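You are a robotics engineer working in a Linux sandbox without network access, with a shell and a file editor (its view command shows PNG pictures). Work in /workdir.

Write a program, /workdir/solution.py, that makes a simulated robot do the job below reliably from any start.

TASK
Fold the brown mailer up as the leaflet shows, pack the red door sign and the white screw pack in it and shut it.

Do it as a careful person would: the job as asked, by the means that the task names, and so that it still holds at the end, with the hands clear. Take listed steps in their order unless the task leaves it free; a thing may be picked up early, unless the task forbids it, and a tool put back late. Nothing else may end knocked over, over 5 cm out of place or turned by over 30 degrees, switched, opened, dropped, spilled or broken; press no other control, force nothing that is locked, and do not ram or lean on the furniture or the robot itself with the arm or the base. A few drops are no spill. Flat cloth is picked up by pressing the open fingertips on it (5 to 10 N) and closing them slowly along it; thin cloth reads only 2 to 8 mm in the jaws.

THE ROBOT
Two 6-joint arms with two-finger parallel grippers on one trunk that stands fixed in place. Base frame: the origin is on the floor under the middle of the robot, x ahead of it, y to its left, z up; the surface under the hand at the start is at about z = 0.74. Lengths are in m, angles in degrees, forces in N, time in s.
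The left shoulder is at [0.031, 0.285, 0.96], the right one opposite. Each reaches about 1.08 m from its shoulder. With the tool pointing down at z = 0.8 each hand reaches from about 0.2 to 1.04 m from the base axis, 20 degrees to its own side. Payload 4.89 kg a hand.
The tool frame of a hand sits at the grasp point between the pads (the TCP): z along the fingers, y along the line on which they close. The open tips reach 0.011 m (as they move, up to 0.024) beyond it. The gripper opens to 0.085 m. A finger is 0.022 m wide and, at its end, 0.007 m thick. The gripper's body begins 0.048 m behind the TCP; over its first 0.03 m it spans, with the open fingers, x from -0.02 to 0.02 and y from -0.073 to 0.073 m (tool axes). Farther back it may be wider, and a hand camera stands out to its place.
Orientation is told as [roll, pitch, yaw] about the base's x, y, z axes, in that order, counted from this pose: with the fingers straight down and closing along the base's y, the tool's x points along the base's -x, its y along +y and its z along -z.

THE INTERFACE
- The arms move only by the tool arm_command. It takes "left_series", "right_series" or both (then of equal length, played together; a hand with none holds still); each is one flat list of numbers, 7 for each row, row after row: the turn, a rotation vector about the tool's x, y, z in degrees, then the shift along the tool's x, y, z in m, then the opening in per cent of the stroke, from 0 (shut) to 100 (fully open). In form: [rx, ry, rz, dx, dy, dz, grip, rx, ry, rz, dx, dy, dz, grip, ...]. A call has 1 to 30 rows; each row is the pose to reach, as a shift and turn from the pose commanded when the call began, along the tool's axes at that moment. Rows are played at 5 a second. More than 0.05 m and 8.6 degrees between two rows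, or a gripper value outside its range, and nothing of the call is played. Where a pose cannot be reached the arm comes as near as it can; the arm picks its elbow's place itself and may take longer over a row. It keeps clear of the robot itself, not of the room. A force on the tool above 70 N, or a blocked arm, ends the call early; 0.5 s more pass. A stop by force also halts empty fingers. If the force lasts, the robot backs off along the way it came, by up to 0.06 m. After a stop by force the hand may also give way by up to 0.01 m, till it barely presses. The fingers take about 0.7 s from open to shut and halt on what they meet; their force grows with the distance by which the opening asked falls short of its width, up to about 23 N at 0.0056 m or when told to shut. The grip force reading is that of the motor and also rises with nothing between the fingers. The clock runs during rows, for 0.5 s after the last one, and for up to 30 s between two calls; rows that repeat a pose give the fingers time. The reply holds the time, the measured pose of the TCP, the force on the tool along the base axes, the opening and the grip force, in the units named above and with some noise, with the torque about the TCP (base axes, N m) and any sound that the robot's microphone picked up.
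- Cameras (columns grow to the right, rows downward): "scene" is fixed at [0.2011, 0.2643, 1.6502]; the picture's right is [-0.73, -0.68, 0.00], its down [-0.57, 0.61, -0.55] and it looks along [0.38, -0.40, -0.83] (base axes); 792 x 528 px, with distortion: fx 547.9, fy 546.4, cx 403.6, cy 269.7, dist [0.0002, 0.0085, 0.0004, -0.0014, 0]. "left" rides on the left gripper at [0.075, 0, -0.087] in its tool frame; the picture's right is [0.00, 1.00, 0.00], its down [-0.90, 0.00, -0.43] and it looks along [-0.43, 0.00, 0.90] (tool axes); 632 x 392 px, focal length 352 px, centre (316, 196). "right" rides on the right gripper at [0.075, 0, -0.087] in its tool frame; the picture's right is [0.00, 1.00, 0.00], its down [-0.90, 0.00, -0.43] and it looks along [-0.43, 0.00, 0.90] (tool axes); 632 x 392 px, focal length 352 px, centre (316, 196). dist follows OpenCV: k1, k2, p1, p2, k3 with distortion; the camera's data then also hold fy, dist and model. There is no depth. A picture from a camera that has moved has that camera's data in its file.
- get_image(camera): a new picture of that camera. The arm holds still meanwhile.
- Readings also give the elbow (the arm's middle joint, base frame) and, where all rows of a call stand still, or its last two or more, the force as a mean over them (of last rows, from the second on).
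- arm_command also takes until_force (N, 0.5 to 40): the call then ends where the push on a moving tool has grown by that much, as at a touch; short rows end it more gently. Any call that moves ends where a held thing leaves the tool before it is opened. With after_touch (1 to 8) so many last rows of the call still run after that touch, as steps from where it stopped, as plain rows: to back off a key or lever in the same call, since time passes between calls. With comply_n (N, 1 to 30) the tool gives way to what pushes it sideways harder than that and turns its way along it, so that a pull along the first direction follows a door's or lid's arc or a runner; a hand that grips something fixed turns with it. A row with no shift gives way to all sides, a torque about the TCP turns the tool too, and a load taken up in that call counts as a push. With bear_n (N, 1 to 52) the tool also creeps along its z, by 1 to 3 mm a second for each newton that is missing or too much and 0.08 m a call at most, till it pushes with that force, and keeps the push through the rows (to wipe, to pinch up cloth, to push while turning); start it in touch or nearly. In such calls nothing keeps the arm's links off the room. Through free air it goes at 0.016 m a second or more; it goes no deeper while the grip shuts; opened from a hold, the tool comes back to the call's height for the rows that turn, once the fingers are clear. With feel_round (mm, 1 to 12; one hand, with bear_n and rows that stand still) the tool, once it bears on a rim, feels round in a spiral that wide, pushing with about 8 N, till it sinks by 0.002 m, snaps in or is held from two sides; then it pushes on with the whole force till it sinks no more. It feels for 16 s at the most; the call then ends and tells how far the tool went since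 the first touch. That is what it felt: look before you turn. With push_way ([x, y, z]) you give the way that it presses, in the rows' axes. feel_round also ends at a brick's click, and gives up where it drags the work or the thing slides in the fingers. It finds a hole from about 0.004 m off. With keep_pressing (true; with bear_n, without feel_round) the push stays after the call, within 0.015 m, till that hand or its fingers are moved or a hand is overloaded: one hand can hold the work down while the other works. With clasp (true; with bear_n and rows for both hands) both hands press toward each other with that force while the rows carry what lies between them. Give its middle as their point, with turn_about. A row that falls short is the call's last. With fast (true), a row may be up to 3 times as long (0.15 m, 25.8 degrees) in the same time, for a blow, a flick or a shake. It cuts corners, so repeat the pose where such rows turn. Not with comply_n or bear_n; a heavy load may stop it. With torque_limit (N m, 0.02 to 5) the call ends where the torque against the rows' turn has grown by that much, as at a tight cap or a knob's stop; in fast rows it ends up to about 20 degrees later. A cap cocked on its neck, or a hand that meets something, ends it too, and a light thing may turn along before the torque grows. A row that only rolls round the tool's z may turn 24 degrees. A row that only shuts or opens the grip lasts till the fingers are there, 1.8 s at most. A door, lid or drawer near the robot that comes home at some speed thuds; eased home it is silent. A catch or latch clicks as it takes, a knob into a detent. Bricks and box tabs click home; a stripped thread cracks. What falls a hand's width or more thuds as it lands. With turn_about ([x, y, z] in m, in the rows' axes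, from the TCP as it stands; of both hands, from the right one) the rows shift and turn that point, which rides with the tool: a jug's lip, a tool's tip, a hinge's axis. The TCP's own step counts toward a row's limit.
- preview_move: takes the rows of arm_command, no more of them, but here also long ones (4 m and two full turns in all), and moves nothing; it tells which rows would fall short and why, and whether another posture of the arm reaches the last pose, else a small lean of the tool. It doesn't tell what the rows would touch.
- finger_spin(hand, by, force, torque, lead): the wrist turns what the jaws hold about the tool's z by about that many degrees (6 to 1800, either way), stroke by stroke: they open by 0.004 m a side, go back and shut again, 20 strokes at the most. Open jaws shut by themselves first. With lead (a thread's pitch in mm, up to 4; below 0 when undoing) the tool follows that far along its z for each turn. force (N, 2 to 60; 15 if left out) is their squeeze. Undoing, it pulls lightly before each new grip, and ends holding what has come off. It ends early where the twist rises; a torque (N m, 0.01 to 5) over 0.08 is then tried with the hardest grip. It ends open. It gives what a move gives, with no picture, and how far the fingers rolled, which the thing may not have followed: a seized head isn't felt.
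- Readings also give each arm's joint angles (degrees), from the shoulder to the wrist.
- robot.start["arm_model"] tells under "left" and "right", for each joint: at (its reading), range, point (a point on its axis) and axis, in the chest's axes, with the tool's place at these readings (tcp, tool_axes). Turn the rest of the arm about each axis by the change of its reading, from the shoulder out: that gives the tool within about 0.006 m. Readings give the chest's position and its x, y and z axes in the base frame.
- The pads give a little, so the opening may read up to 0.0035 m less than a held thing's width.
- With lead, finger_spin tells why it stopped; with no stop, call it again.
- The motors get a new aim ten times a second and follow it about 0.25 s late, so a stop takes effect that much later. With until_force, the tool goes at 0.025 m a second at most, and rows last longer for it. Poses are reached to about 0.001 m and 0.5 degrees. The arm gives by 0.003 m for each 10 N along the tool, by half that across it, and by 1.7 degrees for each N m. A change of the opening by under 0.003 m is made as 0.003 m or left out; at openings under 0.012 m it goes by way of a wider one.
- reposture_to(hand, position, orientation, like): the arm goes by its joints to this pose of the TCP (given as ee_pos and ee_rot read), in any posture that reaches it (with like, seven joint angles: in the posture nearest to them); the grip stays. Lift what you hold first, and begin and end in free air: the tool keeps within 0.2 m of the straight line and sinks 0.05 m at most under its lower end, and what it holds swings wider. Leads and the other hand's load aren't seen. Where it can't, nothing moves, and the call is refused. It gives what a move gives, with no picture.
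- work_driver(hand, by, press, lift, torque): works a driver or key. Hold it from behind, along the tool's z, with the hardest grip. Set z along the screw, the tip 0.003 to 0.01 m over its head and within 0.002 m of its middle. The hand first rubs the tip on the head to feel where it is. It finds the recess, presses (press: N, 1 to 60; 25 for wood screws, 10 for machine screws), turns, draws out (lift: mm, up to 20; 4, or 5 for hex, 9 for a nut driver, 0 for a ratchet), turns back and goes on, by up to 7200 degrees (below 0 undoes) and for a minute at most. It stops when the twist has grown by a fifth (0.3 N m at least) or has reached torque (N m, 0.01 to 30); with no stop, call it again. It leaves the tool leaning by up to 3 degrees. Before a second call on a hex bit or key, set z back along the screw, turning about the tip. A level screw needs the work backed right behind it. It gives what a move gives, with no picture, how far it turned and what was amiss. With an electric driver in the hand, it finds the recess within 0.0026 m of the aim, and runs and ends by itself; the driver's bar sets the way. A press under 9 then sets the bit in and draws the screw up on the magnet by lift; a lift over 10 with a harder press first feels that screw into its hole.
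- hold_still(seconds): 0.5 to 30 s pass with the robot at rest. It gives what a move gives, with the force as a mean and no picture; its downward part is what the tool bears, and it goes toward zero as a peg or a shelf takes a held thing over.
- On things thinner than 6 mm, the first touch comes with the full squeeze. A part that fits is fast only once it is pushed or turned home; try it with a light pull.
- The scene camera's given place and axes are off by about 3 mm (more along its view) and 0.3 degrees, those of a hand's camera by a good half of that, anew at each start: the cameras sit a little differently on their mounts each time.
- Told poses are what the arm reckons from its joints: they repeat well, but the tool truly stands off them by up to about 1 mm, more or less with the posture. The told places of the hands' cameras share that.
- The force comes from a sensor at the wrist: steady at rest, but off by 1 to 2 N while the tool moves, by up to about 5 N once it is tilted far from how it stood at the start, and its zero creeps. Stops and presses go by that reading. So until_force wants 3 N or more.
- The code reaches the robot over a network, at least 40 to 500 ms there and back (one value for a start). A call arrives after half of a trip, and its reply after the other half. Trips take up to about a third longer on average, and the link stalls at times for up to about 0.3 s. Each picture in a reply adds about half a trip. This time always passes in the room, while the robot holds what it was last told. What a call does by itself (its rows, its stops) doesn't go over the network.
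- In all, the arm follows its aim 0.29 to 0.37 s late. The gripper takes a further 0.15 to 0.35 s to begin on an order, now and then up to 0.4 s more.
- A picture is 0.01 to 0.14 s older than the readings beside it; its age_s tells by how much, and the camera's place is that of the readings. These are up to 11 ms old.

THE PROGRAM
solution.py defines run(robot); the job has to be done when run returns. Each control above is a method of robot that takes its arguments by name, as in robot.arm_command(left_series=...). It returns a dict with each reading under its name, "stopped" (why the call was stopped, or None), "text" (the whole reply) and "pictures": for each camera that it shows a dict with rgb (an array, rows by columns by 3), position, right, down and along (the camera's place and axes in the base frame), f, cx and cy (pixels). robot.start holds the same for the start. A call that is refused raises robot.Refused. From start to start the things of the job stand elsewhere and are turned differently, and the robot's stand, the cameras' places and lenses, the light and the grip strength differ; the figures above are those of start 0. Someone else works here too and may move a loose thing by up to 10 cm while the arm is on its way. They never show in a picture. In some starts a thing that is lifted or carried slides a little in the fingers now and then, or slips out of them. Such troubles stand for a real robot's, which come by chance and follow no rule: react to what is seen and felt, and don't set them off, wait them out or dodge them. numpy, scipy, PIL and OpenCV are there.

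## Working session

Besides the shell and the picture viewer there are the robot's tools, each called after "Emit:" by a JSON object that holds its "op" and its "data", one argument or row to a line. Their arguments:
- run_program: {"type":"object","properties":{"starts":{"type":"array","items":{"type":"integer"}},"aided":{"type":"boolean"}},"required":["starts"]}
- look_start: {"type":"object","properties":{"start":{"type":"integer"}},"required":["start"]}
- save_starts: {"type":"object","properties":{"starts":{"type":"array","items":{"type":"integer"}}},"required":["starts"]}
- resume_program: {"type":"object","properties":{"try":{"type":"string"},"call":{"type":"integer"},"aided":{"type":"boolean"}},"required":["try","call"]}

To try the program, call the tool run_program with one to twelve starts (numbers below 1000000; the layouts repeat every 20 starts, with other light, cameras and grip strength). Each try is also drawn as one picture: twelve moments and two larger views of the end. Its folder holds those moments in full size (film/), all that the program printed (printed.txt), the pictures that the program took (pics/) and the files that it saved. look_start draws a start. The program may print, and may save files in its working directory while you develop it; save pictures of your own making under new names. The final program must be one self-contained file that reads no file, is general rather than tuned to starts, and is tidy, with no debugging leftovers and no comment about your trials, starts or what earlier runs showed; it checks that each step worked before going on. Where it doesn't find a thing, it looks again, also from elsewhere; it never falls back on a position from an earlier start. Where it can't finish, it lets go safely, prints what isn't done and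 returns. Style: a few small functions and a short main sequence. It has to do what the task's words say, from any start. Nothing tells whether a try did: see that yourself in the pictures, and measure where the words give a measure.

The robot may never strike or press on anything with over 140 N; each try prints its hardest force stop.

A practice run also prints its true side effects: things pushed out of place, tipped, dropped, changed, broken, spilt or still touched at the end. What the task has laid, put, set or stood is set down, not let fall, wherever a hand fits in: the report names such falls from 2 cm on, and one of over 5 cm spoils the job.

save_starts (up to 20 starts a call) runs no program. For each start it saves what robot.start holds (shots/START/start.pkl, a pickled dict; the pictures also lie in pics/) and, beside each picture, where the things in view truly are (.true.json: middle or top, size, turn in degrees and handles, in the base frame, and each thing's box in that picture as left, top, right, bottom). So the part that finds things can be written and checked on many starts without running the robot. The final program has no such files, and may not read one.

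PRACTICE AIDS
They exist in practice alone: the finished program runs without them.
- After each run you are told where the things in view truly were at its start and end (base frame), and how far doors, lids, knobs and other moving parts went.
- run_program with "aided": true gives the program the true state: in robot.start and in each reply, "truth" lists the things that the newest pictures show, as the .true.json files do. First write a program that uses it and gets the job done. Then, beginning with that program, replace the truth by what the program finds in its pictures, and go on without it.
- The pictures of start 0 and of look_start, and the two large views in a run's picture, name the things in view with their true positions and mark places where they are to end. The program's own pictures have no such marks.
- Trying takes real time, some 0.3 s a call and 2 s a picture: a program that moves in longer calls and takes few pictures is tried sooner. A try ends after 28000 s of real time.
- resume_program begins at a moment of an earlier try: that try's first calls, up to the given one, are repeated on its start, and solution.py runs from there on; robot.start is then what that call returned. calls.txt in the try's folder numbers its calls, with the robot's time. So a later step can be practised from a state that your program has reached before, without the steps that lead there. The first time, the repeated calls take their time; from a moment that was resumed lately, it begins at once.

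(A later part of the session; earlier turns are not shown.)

Emit:
{"op": "run_program", "data": {
  "starts": [3],
  "aided": true
}}

```text
start 3: the program ran to its end; ended at 10 s after 9 calls; force stops 0; side effects: none; picture: runs/002_start3/film.png
truly, at the start (base frame, m): brown mailer middle [0.486, -0.084, 0.741], turned -88.0 degrees; red door sign middle [0.502, 0.289, 0.748], turned 66.0 degrees; brown mailer inside top [0.49, -0.084, 0.743], turned -88.0 degrees; white screw pack middle [0.503, -0.363, 0.748], turned -127.0 degrees; brown mailer right inner wall middle [0.491, -0.278, 0.741], turned to 0.0 degrees (shut 90.0, open 0.0); brown mailer right wall top middle [0.491, -0.245, 0.741], turned to 0.0 degrees (shut 90.0, open 0.0); brown mailer left lid wing middle [0.66, 0.029, 0.741], turned to 0.0 degrees (shut 90.0, open 0.0); brown mailer right outer wall middle [0.49, -0.212, 0.741], turned to -0.0 degrees (shut 90.0, open 0.0); brown mailer right back ear middle [0.577, -0.203, 0.741], turned to 0.0 degrees (shut 90.0, open 0.0); brown mailer left back ear middle [0.57, 0.039, 0.741], turned to 0.0 degrees (shut 90.0, open 0.0); brown mailer left inner wall middle [0.481, 0.109, 0.741], turned to 0.0 degrees (shut 90.0, open 0.0); brown mailer right front ear middle [0.402, -0.208, 0.741], turned to -0.0 degrees (shut 90.0, open 0.0); brown mailer right lid wing middle [0.666, -0.188, 0.741], turned to 0.0 degrees (shut 90.0, open 0.0); brown mailer left wall top middle [0.482, 0.076, 0.741], turned to 0.0 degrees (shut 90.0, open 0.0); brown mailer left outer wall middle [0.483, 0.044, 0.741], turned to -0.0 degrees (shut 90.0, open 0.0); orange t-shirt middle [0.647, -0.69, 0.775], its own corners (two of the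 hem, then the upper outer ends) [[0.567, -0.685, 0.742], [0.642, -0.667, 0.741], [0.664, -0.788, 0.741], [0.587, -0.617, 0.743]], the middle of its top edge [0.739, -0.742, 0.742], 17% lying open
truly, at the end (base frame, m): brown mailer middle [0.486, -0.084, 0.741], turned -88.0 degrees; red door sign middle [0.502, 0.289, 0.748], turned 66.0 degrees; brown mailer inside top [0.49, -0.084, 0.743], turned -88.0 degrees; white screw pack middle [0.503, -0.363, 0.748], turned -127.0 degrees; brown mailer back wall middle [0.575, -0.082, 0.741], turned to -0.0 degrees (shut 90.0, open 0.0); brown mailer left back ear middle [0.57, 0.039, 0.741], turned to 0.0 degrees (shut 90.0, open 0.0); brown mailer left outer wall middle [0.483, 0.044, 0.741], turned to -0.0 degrees (shut 90.0, open 0.0); brown mailer lid middle [0.662, -0.08, 0.741], turned to -0.0 degrees (shut 90.0, open 0.0); brown mailer left wall top middle [0.482, 0.076, 0.741], turned to 0.0 degrees (shut 90.0, open 0.0); brown mailer front wall middle [0.398, -0.087, 0.741], turned to 0.0 degrees (shut 90.0, open 0.0); brown mailer left lid wing middle [0.66, 0.029, 0.741], turned to 0.0 degrees (shut 90.0, open 0.0); brown mailer left front ear middle [0.396, 0.034, 0.741], turned to -0.0 degrees (shut 90.0, open 0.0); brown mailer right back ear middle [0.577, -0.203, 0.741], turned to 0.0 degrees (shut 90.0, open 0.0); brown mailer left inner wall middle [0.481, 0.109, 0.741], turned to 0.0 degrees (shut 90.0, open 0.0); brown mailer right outer wall middle [0.49, -0.212, 0.741], turned to -0.0 degrees (shut 90.0, open 0.0); brown mailer right wall top middle [0.491, -0.245, 0.741], turned to 0.0 degrees (shut 90.0, open 0.0)
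truly, parts that move: brown mailer right inner wall turns from 90 (shut) to 0 (open) degrees: 0 at the start, 0 to 0 on the way, 0 at the end; brown mailer right wall top turns from 90 (shut) to 0 (open) degrees: 0 at the start, 0 to 0 on the way, 0 at the end; brown mailer left lid wing turns from 90 (shut) to 0 (open) degrees: 0 at the start, 0 to 0 on the way, 0 at the end; brown mailer right outer wall turns from 90 (shut) to 0 (open) degrees: -0 at the start, -0 to -0 on the way, -0 at the end; brown mailer right back ear turns from 90 (shut) to 0 (open) degrees: 0 at the start, 0 to 0 on the way, 0 at the end; brown mailer left back ear turns from 90 (shut) to 0 (open) degrees: 0 at the start, 0 to 0 on the way, 0 at the end; brown mailer left inner wall turns from 90 (shut) to 0 (open) degrees: 0 at the start, 0 to 0 on the way, 0 at the end; brown mailer right front ear turns from 90 (shut) to 0 (open) degrees: -0 at the start, -0 to -0 on the way, -0 at the end
, 0.017], "yaw": -127.0, "tilt": 0, "foot_top_z": [0.74, 0.757]}, {"name": "brown mailer back wall", "centre": [0.575, -0.082, 0.741], "moves": "turns", "axis": [0.03, -1.0, 0.0], "pivot": [0.545, -0.083, 0.741], "now": -0.0, "shut_open": [90.0, 0.0]}, {"name": "brown mailer left back ear", "centre": [0.57, 0.039, 0.741], "handles": [[0.565, 0.06, 0.741]], "moves": "turns", "axis": [1.0, 0.03, 0.0], "pivot": [0.573, 0.013, 0.741], "now": 0.0, "shut_open": [90.0, 0.0]}, {"name": "brown mailer left outer wall", "centre": [0.483, 0.044, 0.741], "moves": "turns", "axis": [1.0, 0.03, 0.0], "pivot": [0.483, 0.014, 0.741], "now": -0.0, "shut_open": [90.0, 0.0]}, {"name": "brown mailer lid", "centre": [0.662, -0.08, 0.741], "moves": "turns", "axis": [0.03, -1.0, 0.0], "pivot": [0.604, -0.081, 0.741], "now": -0.0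, "shut_open": [90.0, 0.0]}, {"name": "brown mailer left wall top", "centre": [0.482, 0.076, 0.741], "moves": "turns", "axis": [1.0, 0.03, 0.0], "pivot": [0.482, 0.073, 0.741], "now": 0.0, "shut_open": [90.0, 0.0]}, {"name": "brown mailer front wall", "centre": [0.398, -0.087, 0.741], "moves": "turns", "axis": [-0.03, 1.0, 0.0], "pivot": [0.427, -0.086, 0.741], "now": 0.0, "shut_open": [90.0, 0.0]}, {"name": "brown mailer left lid wing", "centre": [0.66, 0.029, 0.741], "handles": [[0.671, 0.05, 0.741]], "moves": "turns", "axis": [1.0, 0.03, 0.0], "pivot": [0.657, 0.007, 0.741], "now": 0.0, "shut_open": [90.0, 0.0]}, {"name": "brown mailer left front ear", "centre": [0.396, 0.034, 0.741], "handles": [[0.399, 0.055, 0.741]], "moves": "turns", "axis": [1.0, 0.03, 0.0], "pivot": [0.394, 0.008, 0.741], "now": -0.0, "shut_open": [90.0, 0.0]}, {"name": "brown mailer right back ear", "centre": [0.577, -0.203, 0.741], "handles": [[0.573, -0.224, 0.741]], "moves": "turns", "axis": [-1.0, -0.03, 0.0], "pivot": [0.578, -0.177, 0.741], "now": 0.0, "shut_open": [90.0, 0.0]}, {"name": "brown mailer left inner wall", "centre": [0.481, 0.109, 0.741], "handles": [[0.48, 0.13, 0.741]], "moves": "turns", "axis": [1.0, 0.03, 0.0], "pivot": [0.482, 0.08, 0.741], "now": 0.0, "shut_open": [90.0, 0.0]}, {"name": "brown mailer right outer wall", "centre": [0.49, -0.212, 0.741], "moves": "turns", "axis": [-1.0, -0.03, 0.0], "pivot": [0.489, -0.183, 0.741], "now": -0.0, "shut_open": [90.0, 0.0]}, {"name": "brown mailer right wall top", "centre": [0.491, -0.245, 0.741], "moves": "turns", "axis": [-1.0, -0.03, 0.0], "pivot": [0.49, -0.242, 0.741], "now": 0.0, "shut_open": [90.0, 0.0]}]
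```

```bash
cd /workdir; ls -R runs/002_start3; cat runs/002_start3/calls.txt; head -c 3500 runs/002_start3/printed.txt
```

```text
runs/002_start3:
calls.txt
film
film.png
pics
printed.txt
solution.py

runs/002_start3/film:
00_0s.png
01_0s.png
02_7s.png
03_7s.png
04_7s.png
05_7s.png
06_10s.png
07_10s.png
08_10s.png
09_10s.png
10_10s.png
11_10s.png

runs/002_start3/pics:
000_left.json
000_left.png
000_right.json
000_right.png
000_scene.json
000_scene.png
002_right.json
002_right.png
004_right.json
004_right.png
007_right.json
007_right.png
009_right.json
009_right.png
010_scene.json
010_scene.png
1 2.6 s arm_command
2 2.8 s get_image
3 4.3 s arm_command
4 4.5 s get_image
5 6.8 s arm_command
6 7.0 s get_image
7 9.2 s arm_command
8 9.4 s get_image
9 9.7 s get_image
[{'name': 'brown mailer', 'centre': [0.486, -0.084, 0.741], 'size': [0.196, 0.118, 0.003], 'yaw': -88.0, 'tilt': 0, 'foot_top_z': [0.74, 0.743]}, {'name': 'red door sign', 'centre': [0.502, 0.289, 0.748], 'size': [0.13, 0.052, 0.016], 'yaw': 66.0, 'tilt': 0, 'foot_top_z': [0.74, 0.756]}]
clock: 2.6
left_ee_pos: [0.5002, 0.4495, 1.0795]
left_ee_rot: [-0.2, -0.2, 0.0]
left_force: [0.6, 0.0, -0.3]
left_torque: [0.04, 0.06, -0.04]
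left_width: 0.0853
left_gripper_force: 0.0
left_joint angles: [-21.6, -9.2, 0.0, 107.7, 98.6, 89.8, -21.6]
left_elbow: [-0.001, 0.3889, 1.3799]
right_ee_pos: [0.6593, -0.1002, 1.0001]
right_ee_rot: [-0.2, -29.8, -0.2]
right_force: [2.4, -0.5, -0.3]
right_torque: [0.09, 0.28, 0.0]
right_width: 0.0853
right_gripper_force: 0.1
right_joint angles: [20.4, 18.6, 0.0, 102.1, 148.9, 100.3, 18.0]
right_elbow: [0.185, -0.3661, 1.3632]
left joints allow a turn about the tool's z of: [150.0, -190.0]
right joints allow a turn about the tool's z of: [150.0, -190.0]
chest position: [0.0, 0.0001, 0.9602]
chest axes: [[1.0, 0.0002, 0.0], [-0.0002, 1.0, 0.0], [0.0, 0.0, 1.0]]
dict_keys(['stopped', 'text', 'clock', 'left_ee_pos', 'left_ee_rot', 'left_force', 'left_torque', 'left_width', 'left_gripper_force', 'left_joint angles', 'left_elbow', 'right_ee_pos', 'right_ee_rot', 'right_force', 'right_torque', 'right_width', 'right_gripper_force', 'right_joint angles', 'right_elbow', "left joints allow a turn about the tool's z of", "right joints allow a turn about the tool's z of", 'chest position', 'chest axes', 'truth', 'pictures']) dict_keys([])
taken
dict_keys(['stopped', 'text', 'taken', 'truth', 'pictures'])
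[{"name": "brown mailer", "centre": [0.486, -0.084, 0.741], "size": [0.196, 0.118, 0.003], "yaw": -88.0, "tilt": 0, "foot_top_z": [0.74, 0.743]}, {"name": "red door sign", "centre": [0.502, 0.289, 0.748], "size": [0.13, 0.052, 0.016], "yaw": 66.0, "tilt": 0, "foot_top_z": [0.74, 0.756]}, {"name": "brown mailer inside", "top": [0.49, -0.084, 0.743], "size": [0.152, 0.091], "yaw": -88.0}, {"name": "white screw pack", "centre": [0.503, -0.363, 0.748], "size": [0.06, 0.04, 0.017], "yaw": -127.0, "tilt": 0, "foot_top_z": [0.74, 0.757]}, {"name": "brown mailer back wall", "centre": [0.575, -0.082, 0.741], "moves": "turns", "axis": [0.03, -1.0, 0.0], "pivot": [0.545, -0.083, 0.741], "now": -0.0, "shut_open": [90.0, 0.0]}, {"name": "brown mailer left back ear", "centre": [0.57, 0.039, 0.741], "handles": [[0.565, 0.06, 0.741]], "moves": "turns", "axis": [1.0, 0.03, 0.0], "pivot": [0.573, 0.013, 0.741], "now": 0.0, "shut_open": [90.0, 0.0]}, {"name": "brown mailer left outer wall", "centre": [0.483, 0.044, 0.741], "moves": "turns", "axis": [1.0, 0.03, 0.0], "pivot": [0.483, 0.014, 0.741], "now": -0.0, "shut_open": [90.0, 0.0]}, {"name": "brown mailer lid", "centre": [0.662, -0.08, 0.741], "moves": "turns", "axis": [0.03, -1.0, 0.0], "pivot": [0.604, -0.081, 0.741], "now": -0.0, "shut_open": [90.0, 0.0]}, {"name": "brown mailer left wall top", "centre": [0.482, 0.076, 0.741], "moves": "turns", "axis": [1.0, 0.03, 0.0], "pivot": [0.482, 0.073, 0.741], "now": 0.0, "shut_open": [90.0, 0.0]}, {"name": "brown mailer front wall", "centre": [0.398, -0.087, 0.741], "moves": "turns", "axis": [-0.03, 1.0, 0.0], "pivot": [0.427, -0.086, 0.741], "now": 0.0, "shut_open": [90.0, 0.0]}, {"name": "brown mailer left lid wing", "centre": [0.66, 0.029, 0.741], "handles": [[0.671, 0.05, 0.741]], "moves":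 "turns", "axis": [1.0, 0.03, 0.0], "pivot": [0.657, 0.
```

```bash
cd /workdir; python3 -c "
import cv2,numpy as np
d='runs/002_start3/pics/'
ims=[cv2.imread(d+f)[::-1,::-1] for f in ['002_right.png','004_right.png','007_right.png','009_right.png']]
cv2.imwrite('pics/a.png',np.vstack([np.hstack(ims[:2]),np.hstack(ims[2:])]))"
```

```text
(no output)
```

View /workdir/pics/a.png

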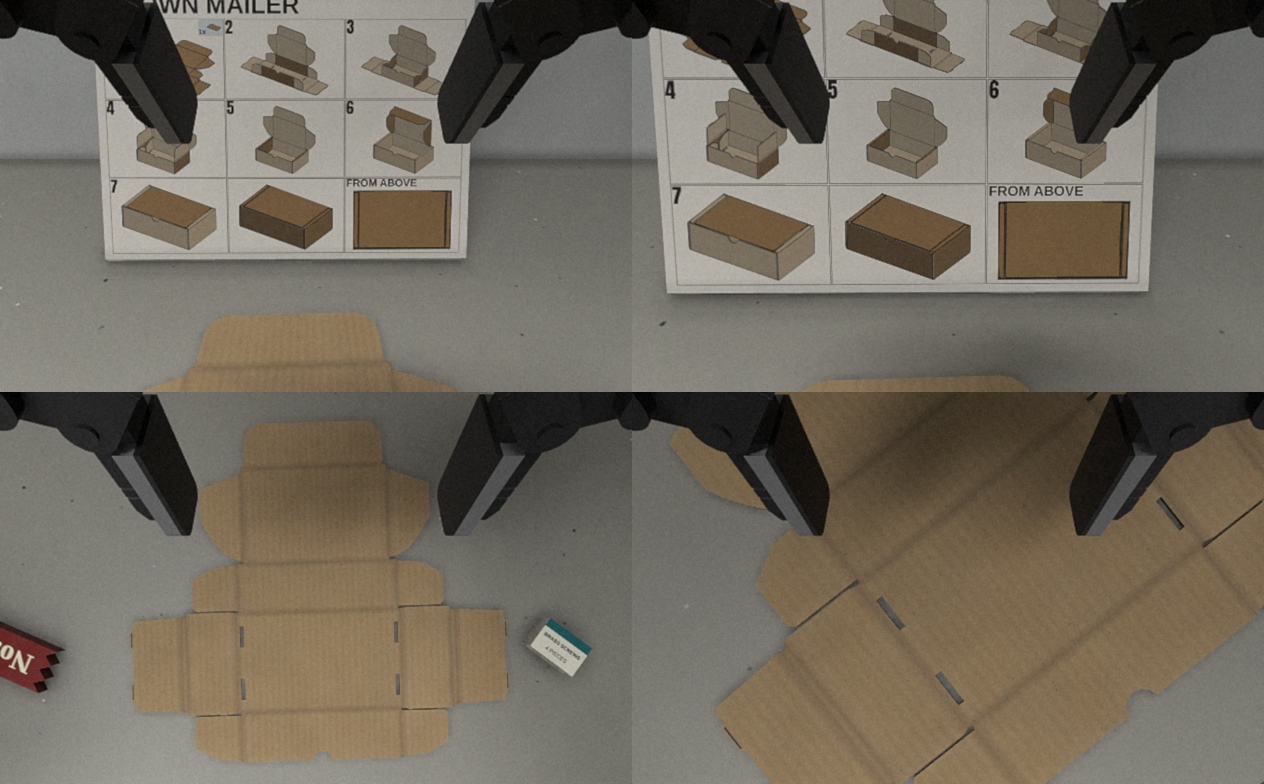

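```bash
cd /workdir; cat > dev/rect.py <<'EOF'
import cv2,numpy as np,json
def load(p):
    c=json.load(open(p+'.json')); c={k:(np.array(v) if isinstance(v,list) else v) for k,v in c.items()}; c['rgb']=cv2.imread(p+'.png')[...,::-1].copy(); return c
def project(c,P):
    d=P-c['position']; z=d@c['along']; x=d@c['right']/z; y=d@c['down']/z
    if 'dist' in c:
        k1,k2,p1,p2,k3=c['dist']; r=x*x+y*y; f=1+k1*r+k2*r*r+k3*r**3
        x,y=x*f+2*p1*x*y+p2*(r+2*x*x),y*f+p1*(r+2*y*y)+2*p2*x*y
    return np.stack([c['cx']+c['f']*x,c['cy']+c.get('fy',c['f'])*y],-1)
def rect(c,cen,yaw,z,ur,vr,s):
    a=np.radians(yaw);U,V=np.meshgrid(np.arange(ur[0],ur[1],s),np.arange(vr[1],vr[0],-s))
    P=np.stack([cen[0]+U*np.cos(a)-V*np.sin(a),cen[1]+U*np.sin(a)+V*np.cos(a),U*0+z],-1)
    q=project(c,P).astype(np.float32)
    return cv2.remap(c['rgb'],q[...,0],q[...,1],cv2.INTER_CUBIC)
EOF
python3 -c "
import sys;sys.path.insert(0,'dev')
from rect import *
c=load('runs/002_start3/pics/007_right')
s=0.0004
im=rect(c,[0.486,-0.084],-88.3,0.743,(-.24,.24),(-.13,.30),s)[...,::-1].copy()
im=cv2.convertScaleAbs(im,alpha=1.5)
for u in np.arange(-.24,.24,.02):
    x=int(round((u+.24)/s)); cv2.line(im,(x,0),(x,8),(0,0,0)); cv2.putText(im,'%d'%round(u*1000),(x-12,22),0,.35,(0,0,0))
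    for v in np.arange(-.12,.3,.02):
        y=int(round((.3-v)/s)); cv2.circle(im,(x,y),1,(255,0,0),-1)
for v in np.arange(-.12,.3,.02):
    y=int(round((.3-v)/s)); cv2.putText(im,'%d'%round(v*1000),(2,y+4),0,.35,(0,0,0))
cv2.imwrite('pics/a.png',im)
c=cv2.imread('shots/5/pics/000_scene.png');
a=cv2.imread('runs/002_start3/pics/004_right.png')[::-1,::-1];b=cv2.imread('runs/002_start3/pics/002_right.png')[::-1,::-1]
cv2.imwrite('pics/b.png',np.vstack([cv2.resize(cv2.convertScaleAbs(b[10:180,100:470],alpha=1.5),(1500,690),interpolation=cv2.INTER_CUBIC),cv2.resize(cv2.convertScaleAbs(a[0:200,20:520],alpha=1.5),(1500,600),interpolation=cv2.INTER_CUBIC)]))
"
```

```text
(no output)
```

View /workdir/pics/a.png

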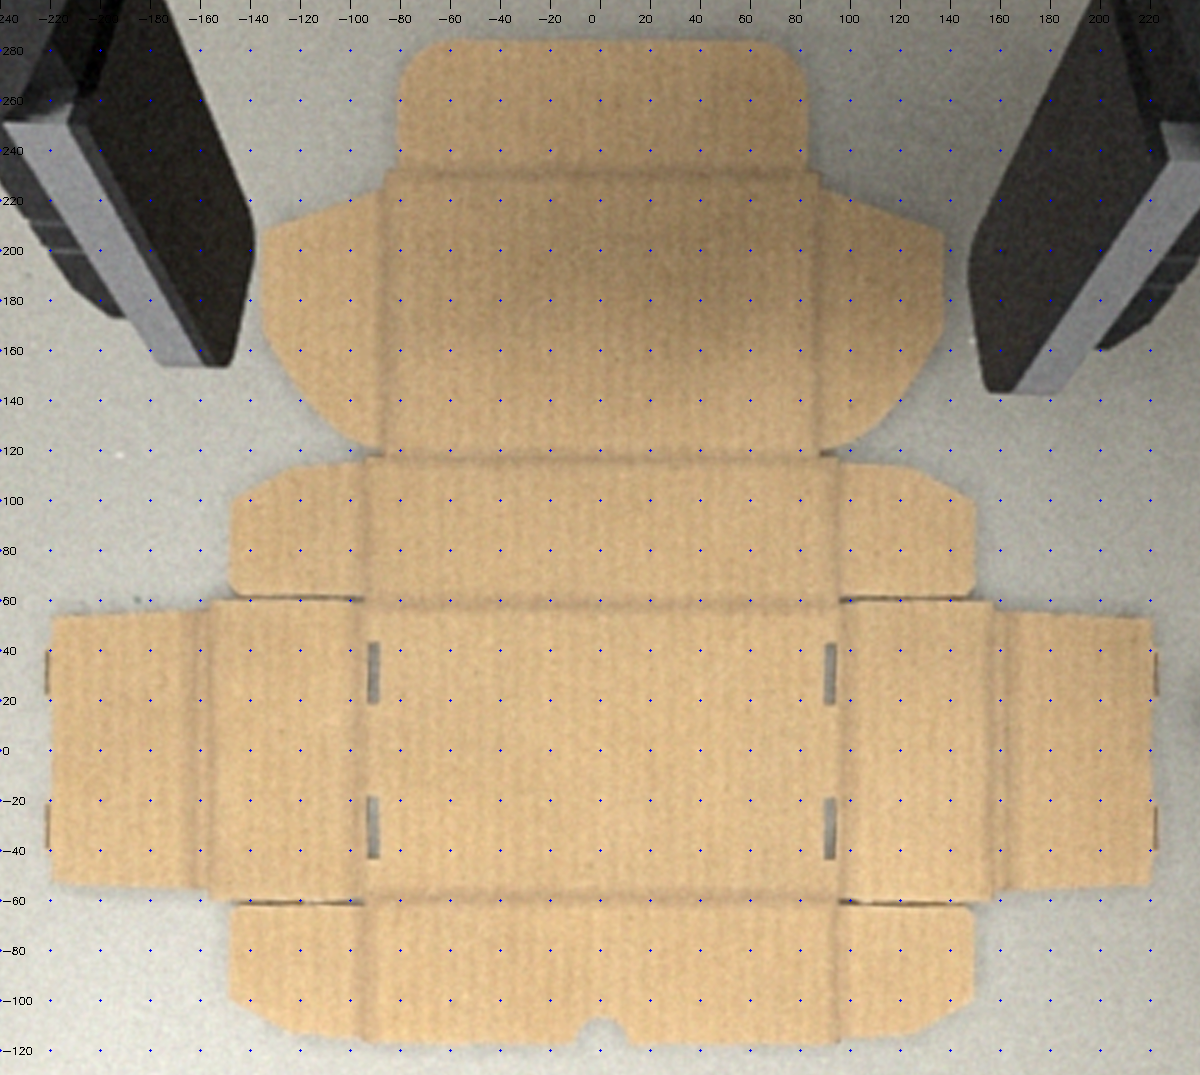

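View /workdir/pics/b.png

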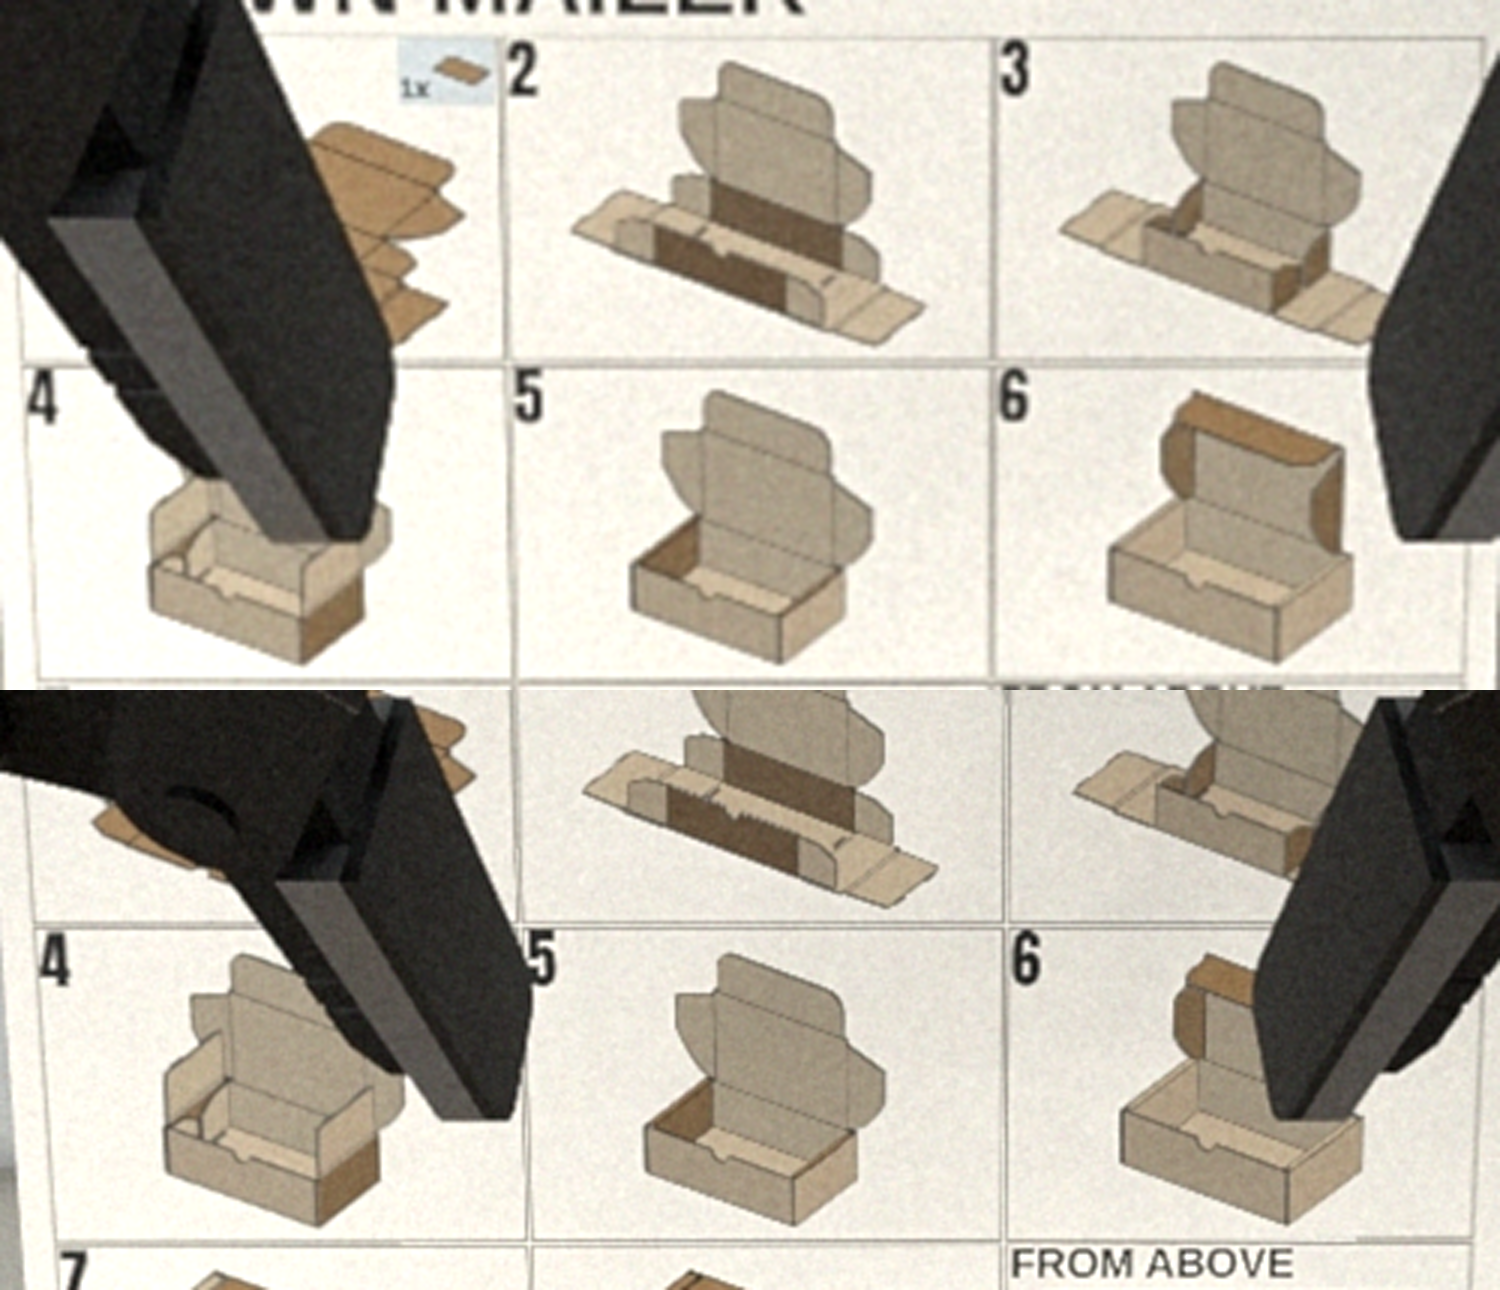

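```bash
cd /workdir; cat > dev/lib1.py <<'EOF'
import numpy as np, cv2, json
from scipy.spatial.transform import Rotation as Rot, Slerp
np.set_printoptions(precision=4,suppress=True,linewidth=200)
A=lambda *a: np.array(a,float)
R0=np.diag([-1.,1,-1])
def rpy(r,p,y): return Rot.from_euler('xyz',[r,p,y],degrees=True).as_matrix()@R0
def rot(ax,d): return Rot.from_euler(ax,d,degrees=True).as_matrix()
sin=lambda d: np.sin(np.radians(d)); cos=lambda d: np.cos(np.radians(d))
class Bot:
    def __init__(s,robot):
        s.r=robot; s.last=robot.start; s.cmd={}; s.g={}; s.T={}
        if 'left_ee_pos' not in s.last: s.last=robot.hold_still(seconds=0.5)
        for h in ('left','right'):
            s.cmd[h]=s.pose(h); s.g[h]=float(np.clip(s.last[h+'_width']/0.085*100,0,100))
            if s.g[h]<3: s.g[h]=0
        s.upd(s.last)
    def upd(s,r):
        for t in r.get('truth',[]): s.T[t['name'].replace('brown mailer ','')]=t
        s.seen=[t['name'].replace('brown mailer ','') for t in r.get('truth',[])]
    def frame(s):
        m=s.T['brown mailer']; s.c=A(*m['centre'][:2],0.74); s.M=rot('z',m['yaw'])
        est=[]
        for n,uv in (('left inner wall',(-.1932,0)),('right inner wall',(.1932,0)),('tuck flap',(0,.2586)),('lid',(0,.1754))):
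            if n in s.seen and abs(s.T[n]['now'])<1 and np.abs(s.T[n]['centre'][2]-.741)<.002:
                d=np.array(s.T[n]['centre'])-s.c; est.append((np.degrees(np.arctan2(d[1],d[0])-np.arctan2(uv[1],uv[0]))-m['yaw']+180)%360-180)
        if est and abs(np.mean(est))<.8: s.M=rot('z',m['yaw']+np.mean(est))
    def pose(s,h): return np.array(s.last[h+'_ee_pos']),rpy(*s.last[h+'_ee_rot'])
    def ori(s,spin=0,az=0,tilt=0):
        """spin 0: jaws close along u, camera toward -v. The wrist leans by tilt toward azimuth az (0=+u, 90=+v)."""
        return s.M@rot('z',az)@rot('y',tilt)@rot('z',-az)@rot('z',90+spin)@R0
    def P(s,uvh,R,g=0,off=(0,0,24)):
        return (s.c+s.M@A(*uvh)/1000-R@A(*off)/1000,R,g)
    def where(s,h,off=(0,0,24)):
        p,R=s.pose(h); return ((p+R@A(*off)/1000-s.c)@s.M*1000).round(1)
    def F(s,h): return (np.array(s.last[h+'_force'])@s.M).round(1)
    def go(s,step=0.04,ang=8,**kw):
        T={h:kw.pop(h) for h in ('left','right') if h in kw}
        T={h:(w if isinstance(w,list) else [w]) for h,w in T.items()}
        N=max(len(w) for w in T.values())
        T={h:w+[w[-1]]*(N-len(w)) for h,w in T.items()}
        rows={h:[] for h in T}; prev={h:s.cmd[h] for h in T}
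        for k in range(N):
            n=1
            for h in T:
                p,R,g=T[h][k]; p0,Q=prev[h]
                n=max(n,int(np.ceil(np.linalg.norm(p-p0)/step-1e-6)),int(np.ceil(np.degrees(Rot.from_matrix(Q.T@R).magnitude())/ang-1e-6)))
            for h in T:
                p,R,g=T[h][k]; p0,Q=prev[h]; rv=Rot.from_matrix(Q.T@R).as_rotvec()
                rows[h]+=[(p0+(p-p0)*i/n,Q@Rot.from_rotvec(rv*i/n).as_matrix(),g) for i in range(1,n+1)]
                prev[h]=(p,R)
        n=len(rows[h])
        for i in range(0,n,30):
            ser={}
            for h in T:
                p0,Q=s.cmd[h]
                ser[h+'_series']=[float(v) for p,R,g in rows[h][i:i+30] for v in (*Rot.from_matrix(Q.T@R).as_rotvec(degrees=True),*(Q.T@(p-p0)),g)]
            s.last=s.r.arm_command(**ser,**kw); s.upd(s.last)
            for h in T:
                p,R,g=rows[h][i:i+30][-1]; s.g[h]=g
                s.cmd[h]=s.pose(h) if s.last['stopped'] or 'bear_n' in kw else (np.array(p),R)
            extra=[l for l in s.last['text'].split('\n') if not l.startswith(('clock','left_','right_','chest','left joints','right joints'))]
            if extra: print('   !',extra)
            if s.last['stopped']: break
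        return s.last
    def show(s,tag='',parts=None):
        m=s.T['brown mailer']
        print(tag,'t%.0f'%s.last['clock'],*['%s %s F%s w%.1f'%(h[0].upper(),s.where(h),s.F(h),s.last[h+'_width']*1000) for h in ('left','right')],'| box',((np.array(m['centre'])-s.c)@s.M*1000).round(0),m['yaw'],m['tilt'],
          {''.join(w[0] for w in n.split()):s.T[n]['now'] for n in s.seen if 'now' in s.T[n] and abs(s.T[n]['now'])>.4})
    def pic(s,c):
        r=s.r.get_image(camera=c); s.upd(r); return r['pictures'][c]
EOF
cat > dev/e1.py <<'EOF'
def run(robot):
    b=Bot(robot); b.frame()
    RL=b.ori(-90,180,30); RR=b.ori(90,0,0)
    b.go(left=b.P((-60,0,150),RL),right=b.P((60,-135,150),RR)); b.show()
    b.go(left=b.P((-60,0,15),RL),right=b.P((60,-135,15),RR)); b.show()
    b.pic('scene'); b.pic('left'); b.pic('right'); b.pic('scene')
    b.go(right=b.P((60,-135,-10),RR),until_force=4,step=.002); b.show('table')
    print(b.last['text'])
    b.last=robot.hold_still(seconds=1); b.show('still')
    for h in (2,1,0,-1,-2,-3):
        b.go(right=b.P((60,-135,h),RR)); b.show('h%d'%h)
    b.go(right=b.P((60,-135,3),RR))
    for h in (8,7,6,5,4,3,2,1):
        b.go(left=b.P((-60,0,h),RL)); b.show('h%d'%h)
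EOF
cat dev/lib1.py dev/e1.py > solution.py
```

```text
(no output)
```

Emit:
{"op": "run_program", "data": {
  "starts": [3],
  "aided": true
}}

```text
start 3: the program ran to its end; ended at 26 s after 23 calls; force stops 0; side effects: mailer is still touched; picture: runs/003_start3/film.png
truly, at the start (base frame, m): brown mailer middle [0.486, -0.084, 0.741], turned -88.0 degrees; red door sign middle [0.502, 0.289, 0.748], turned 66.0 degrees; brown mailer inside top [0.49, -0.084, 0.743], turned -88.0 degrees; white screw pack middle [0.503, -0.363, 0.748], turned -127.0 degrees; brown mailer right inner wall middle [0.491, -0.278, 0.741], turned to 0.0 degrees (shut 90.0, open 0.0); brown mailer right wall top middle [0.491, -0.245, 0.741], turned to 0.0 degrees (shut 90.0, open 0.0); brown mailer left lid wing middle [0.66, 0.029, 0.741], turned to 0.0 degrees (shut 90.0, open 0.0); brown mailer right outer wall middle [0.49, -0.212, 0.741], turned to -0.0 degrees (shut 90.0, open 0.0); brown mailer right back ear middle [0.577, -0.203, 0.741], turned to 0.0 degrees (shut 90.0, open 0.0); brown mailer left back ear middle [0.57, 0.039, 0.741], turned to 0.0 degrees (shut 90.0, open 0.0); brown mailer left inner wall middle [0.481, 0.109, 0.741], turned to 0.0 degrees (shut 90.0, open 0.0); brown mailer right front ear middle [0.402, -0.208, 0.741], turned to -0.0 degrees (shut 90.0, open 0.0); brown mailer right lid wing middle [0.666, -0.188, 0.741], turned to 0.0 degrees (shut 90.0, open 0.0); brown mailer left wall top middle [0.482, 0.076, 0.741], turned to 0.0 degrees (shut 90.0, open 0.0); brown mailer left outer wall middle [0.483, 0.044, 0.741], turned to -0.0 degrees (shut 90.0, open 0.0); orange t-shirt middle [0.647, -0.69, 0.775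], its own corners (two of the hem, then the upper outer ends) [[0.567, -0.685, 0.742], [0.642, -0.667, 0.741], [0.664, -0.788, 0.741], [0.587, -0.617, 0.743]], the middle of its top edge [0.739, -0.742, 0.742], 17% lying open
truly, at the end (base frame, m): brown mailer middle [0.486, -0.085, 0.741], turned -88.0 degrees; red door sign middle [0.502, 0.289, 0.748], turned 66.0 degrees; brown mailer inside top [0.49, -0.084, 0.743], turned -88.0 degrees; white screw pack middle [0.503, -0.363, 0.748], turned -127.0 degrees; brown mailer left outer wall middle [0.483, 0.043, 0.741], turned to 0.0 degrees (shut 90.0, open 0.0); brown mailer front wall middle [0.398, -0.087, 0.741], turned to 0.0 degrees (shut 90.0, open 0.0); brown mailer right front ear middle [0.402, -0.208, 0.742], turned to -0.0 degrees (shut 90.0, open 0.0); brown mailer left wall top middle [0.482, 0.076, 0.741], turned to -0.0 degrees (shut 90.0, open 0.0); brown mailer left front ear middle [0.396, 0.034, 0.741], turned to 0.0 degrees (shut 90.0, open 0.0); brown mailer left back ear middle [0.57, 0.039, 0.741], turned to 0.0 degrees (shut 90.0, open 0.0); brown mailer back wall middle [0.575, -0.082, 0.741], turned to 0.0 degrees (shut 90.0, open 0.0); brown mailer left inner wall middle [0.481, 0.109, 0.742], turned to -0.0 degrees (shut 90.0, open 0.0); brown mailer right outer wall middle [0.49, -0.212, 0.741], turned to -0.0 degrees (shut 90.0, open 0.0); brown mailer right wall top middle [0.491, -0.245, 0.742], turned to -0.0 degrees (shut 90.0, open 0.0); brown mailer left lid wing middle [0.66, 0.029, 0.742], turned to 0.0 degrees (shut 90.0, open 0.0); brown mailer right inner wall middle [0.492, -0.278, 0.742], turned to -0.0 degrees (shut 90.0, open 0.0)
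truly, parts that move: brown mailer right inner wall turns from 90 (shut) to 0 (open) degrees: 0 at the start, 0 to 0 on the way, -0 at the end; brown mailer right wall top turns from 90 (shut) to 0 (open) degrees: 0 at the start, 0 to 0 on the way, -0 at the end; brown mailer left lid wing turns from 90 (shut) to 0 (open) degrees: 0 at the start, 0 to 0 on the way, 0 at the end; brown mailer right outer wall turns from 90 (shut) to 0 (open) degrees: -0 at the start, -0 to -0 on the way, -0 at the end; brown mailer right back ear turns from 90 (shut) to 0 (open) degrees: 0 at the start, 0 to 0 on the way, 0 at the end; brown mailer left back ear turns from 90 (shut) to 0 (open) degrees: 0 at the start, 0 to 0 on the way, 0 at the end; brown mailer left inner wall turns from 90 (shut) to 0 (open) degrees: 0 at the start, 0 to 0 on the way, -0 at the end; brown mailer right front ear turns from 90 (shut) to 0 (open) degrees: -0 at the start, -0 to -0 on the way, -0 at the end
_ee_rot: [0.1, -0.2, 91.5]
right_force: [0.6, 0.0, 1.2]
right_torque: [0.02, 0.05, 0.02]
right_width: 0.0
right_gripper_force: 34.2
right_joint angles: [23.3, 16.9, 0.0, 140.2, 157.0, 89.8, -68.2]
right_elbow: [0.171, -0.3651, 1.3669]
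right joints allow a turn about the tool's z of: [240.0, -100.0]
chest position: [0.0, 0.0001, 0.9602]
chest axes: [[1.0, 0.0, 0.0], [0.0, 1.0, 0.0], [0.0, 0.0, 1.0]]
stopped in row 11 (right hand): the force on the tool changed by as much as was asked; the commanded pose now lies on the row's line, as far along as the tool got
still t11 L [-60.   -0.4  15.3] F[-0.1 -0.3  0.2] w0.0 R [  59.8 -135.3   -0.5] F[0.1 0.4 1. ] w0.0 | box [0. 0. 1.] -88.0 0 {}
h2 t12 L [-60.   -0.4  15.3] F[0.2 0.2 0.2] w0.0 R [  60.9 -134.7    1.7] F[-0.2  0.8  0.4] w0.0 | box [0. 0. 1.] -88.0 0 {}
h1 t13 L [-60.   -0.4  15.3] F[-0.  -0.3  0. ] w0.0 R [  60.8 -134.6    1.7] F[-0.2  0.5  0.2] w0.0 | box [0. 0. 1.] -88.0 0 {}
h0 t14 L [-60.   -0.4  15.3] F[-0.2 -0.8  0.3] w0.0 R [  60.6 -134.6    0. ] F[-0.6  0.4  0.6] w0.0 | box [0. 0. 1.] -88.0 0 {}
h-1 t15 L [-60.   -0.4  15.3] F[-0.2 -0.3 -0.1] w0.0 R [  60.6 -134.6   -0.3] F[-0.2  0.5  3.5] w0.0 | box [0. 0. 1.] -88.0 0 {}
h-2 t16 L [-60.   -0.5  15.3] F[ 0.1 -0.3  0.2] w0.0 R [  60.6 -134.6   -0.3] F[-0.2  0.   6.5] w0.0 | box [0. 0. 1.] -88.0 0 {}
h-3 t17 L [-60.   -0.5  15.3] F[-0.1 -0.2  0.2] w0.0 R [  60.6 -134.6   -0.3] F[ 0.3 -0.1  6.7] w0.0 | box [0. 0. 1.] -88.0 0 {}
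h8 t19 L [-60.1  -0.3   8.6] F[-0.9 -1.4  3.6] w0.0 R [  60.9 -134.9    3.3] F[-0.5  0.7  0.5] w0.0 | box [ 1. -0.  1.] -88.0 0 {}
h7 t20 L [-60.1  -0.4   8.5] F[-0.  -1.3  3.7] w0.0 R [  60.9 -134.9    3.3] F[-0.5  0.8  0.4] w0.0 | box [ 1. -0.  1.] -88.0 0 {}
h6 t21 L [-60.1  -0.4   8.4] F[-0.2 -1.   6.1] w0.0 R [  60.9 -134.9    3.3] F[-0.1  0.6  0.3] w0.0 | box [ 1. -0.  1.] -88.0 0 {}
h5 t22 L [-60.2  -0.4   8.3] F[-0.7 -2.   8.7] w0.0 R [  60.9 -135.     3.3] F[0.  0.5 0.2] w0.0 | box [ 1. -0.  1.] -88.0 0 {}
h4 t23 L [-60.2  -0.4   8.4] F[-0.5 -2.4 11.7] w0.0 R [  60.9 -135.     3.3] F[-0.2  0.7  0.2] w0.0 | box [ 1. -0.  1.] -88.0 0 {}
h3 t24 L [-60.2  -0.4   8.3] F[-0.5 -3.3 13.8] w0.0 R [  60.9 -135.     3.4] F[-0.5  0.6  0.2] w0.0 | box [ 1. -0.  1.] -88.0 0 {}
h2 t25 L [-60.1  -0.4   8.2] F[-0.9 -4.  16.3] w0.0 R [  60.9 -135.1    3.4] F[0.1 0.5 0.2] w0.0 | box [ 1. -0.  1.] -88.0 0 {}
h1 t26 L [-60.1  -0.4   8.2] F[-0.5 -4.1 18.7] w0.0 R [  60.9 -135.1    3.4] F[0.1 0.5 0. ] w0.0 | box [ 1. -0.  1.] -88.0 0 {}
```

View /workdir/runs/003_start3/film.png

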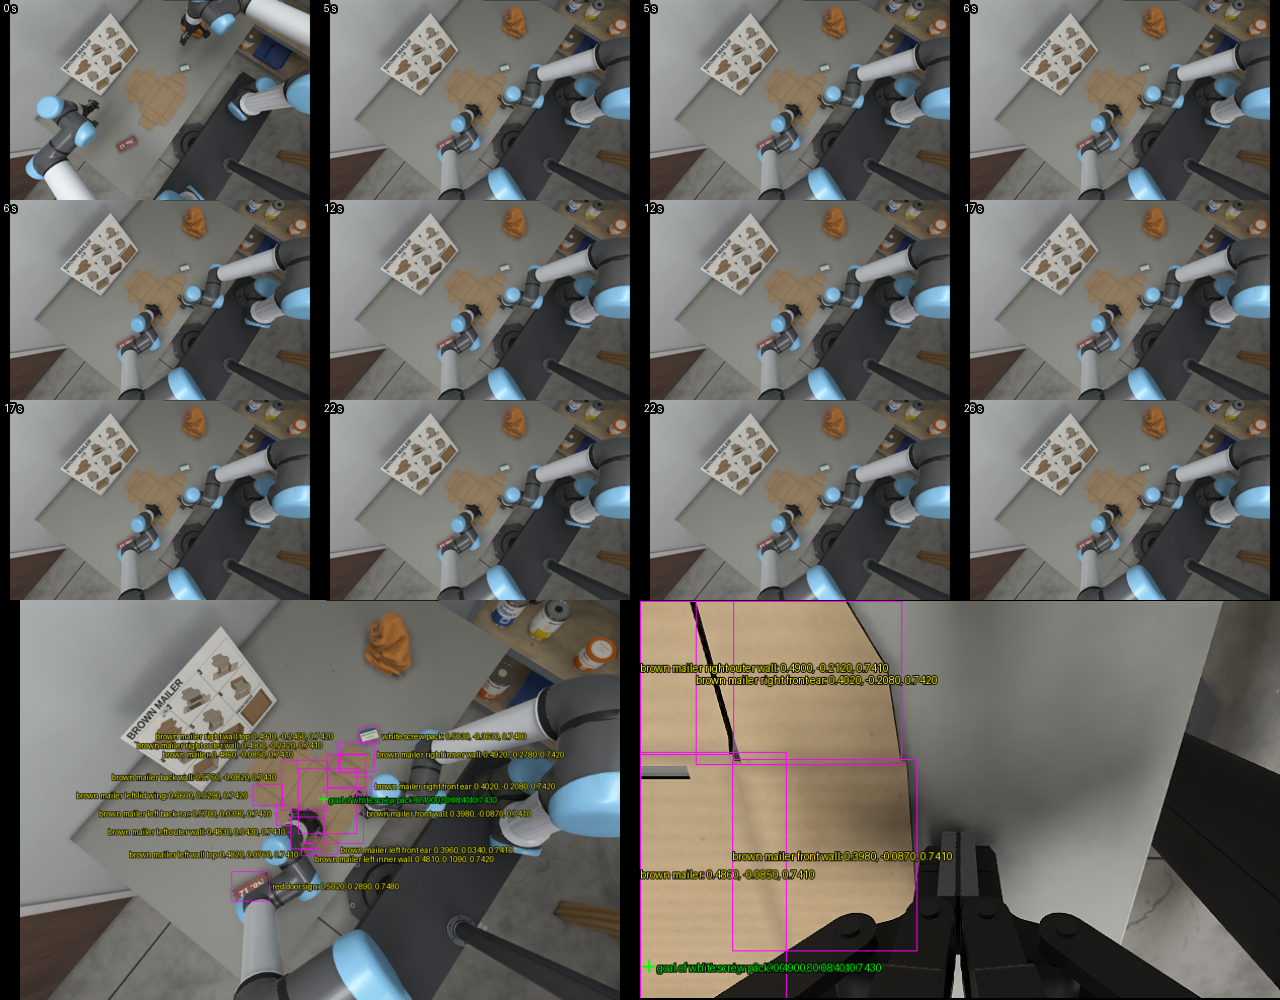

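```bash
cd /workdir; head -8 runs/003_start3/printed.txt; ls runs/003_start3/pics; python3 -c "
import cv2;print(cv2.imread('runs/003_start3/film/11_26s.png').shape)"
```

```text
 t3 L [-59.8  -0.4 150.3] F[-0.2  0.   0.8] w0.0 R [  60.3 -135.8  150.5] F[-0.5  0.4  0.6] w0.0 | box [0. 0. 1.] -88.0 0 {}
 t5 L [-60.   -0.5  15.4] F[-0.2  0.1  0.6] w0.0 R [  59.9 -135.9   15.4] F[-0.2  0.5  0. ] w0.0 | box [0. 0. 1.] -88.0 0 {}
   ! ["stopped in row 11 (right hand): the force on the tool changed by as much as was asked; the commanded pose now lies on the row's line, as far along as the tool got"]
table t9 L [-60.   -0.4  15.3] F[-0.1 -0.1  0.1] w0.0 R [  59.8 -135.3   -0.5] F[0.  0.6 1.2] w0.0 | box [0. 0. 1.] -88.0 0 {}
clock: 8.9
left_ee_pos: [0.4837, -0.012, 0.7761]
left_ee_rot: [0.1, -30.0, -88.6]
left_force: [-0.1, 0.1, 0.1]
000_left.json
000_left.png
000_right.json
000_right.png
000_scene.json
000_scene.png
003_scene.json
003_scene.png
004_left.json
004_left.png
005_right.json
005_right.png
006_scene.json
006_scene.png
(400, 640, 3)
```

```bash
cd /workdir; cat > dev/e1.py <<'EOF'
def run(robot):
    b=Bot(robot); b.frame()
    RL=b.ori(-90,180,30); RR=b.ori(0,0,0)
    o=(-11,0,24)
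    b.go(left=[b.P((-60,20,150),RL),b.P((-60,20,15),RL)],right=[b.P((50,-125,150),RR,off=o),b.P((50,-125,15),RR,off=o)])
    b.go(left=b.P((-60,20,1),RL),right=b.P((50,-122,.7),RR,off=o),step=.005); b.show()
    b.pic('right')
    b.go(right=b.P((50,-110,.7),RR,off=o),until_force=4,step=.001); b.show('edge')
    e=b.where('right',o); print(e); L=-59-e[1]-1
    for th in (0,3,6,10,15,20,30,40,50,60):
        b.go(right=b.P((50,-59-L*cos(th),.7+L*sin(th)),RR,off=o),step=.002); b.show('th%d'%th)
        if th in (10,30): b.pic('right')
    b.go(right=b.P((50,-110,50),RR,off=o),step=.005); b.show('released')
    b.pic('right'); b.pic('scene'); b.show()
EOF
cat dev/lib1.py dev/e1.py > solution.py
```

```text
(no output)
```

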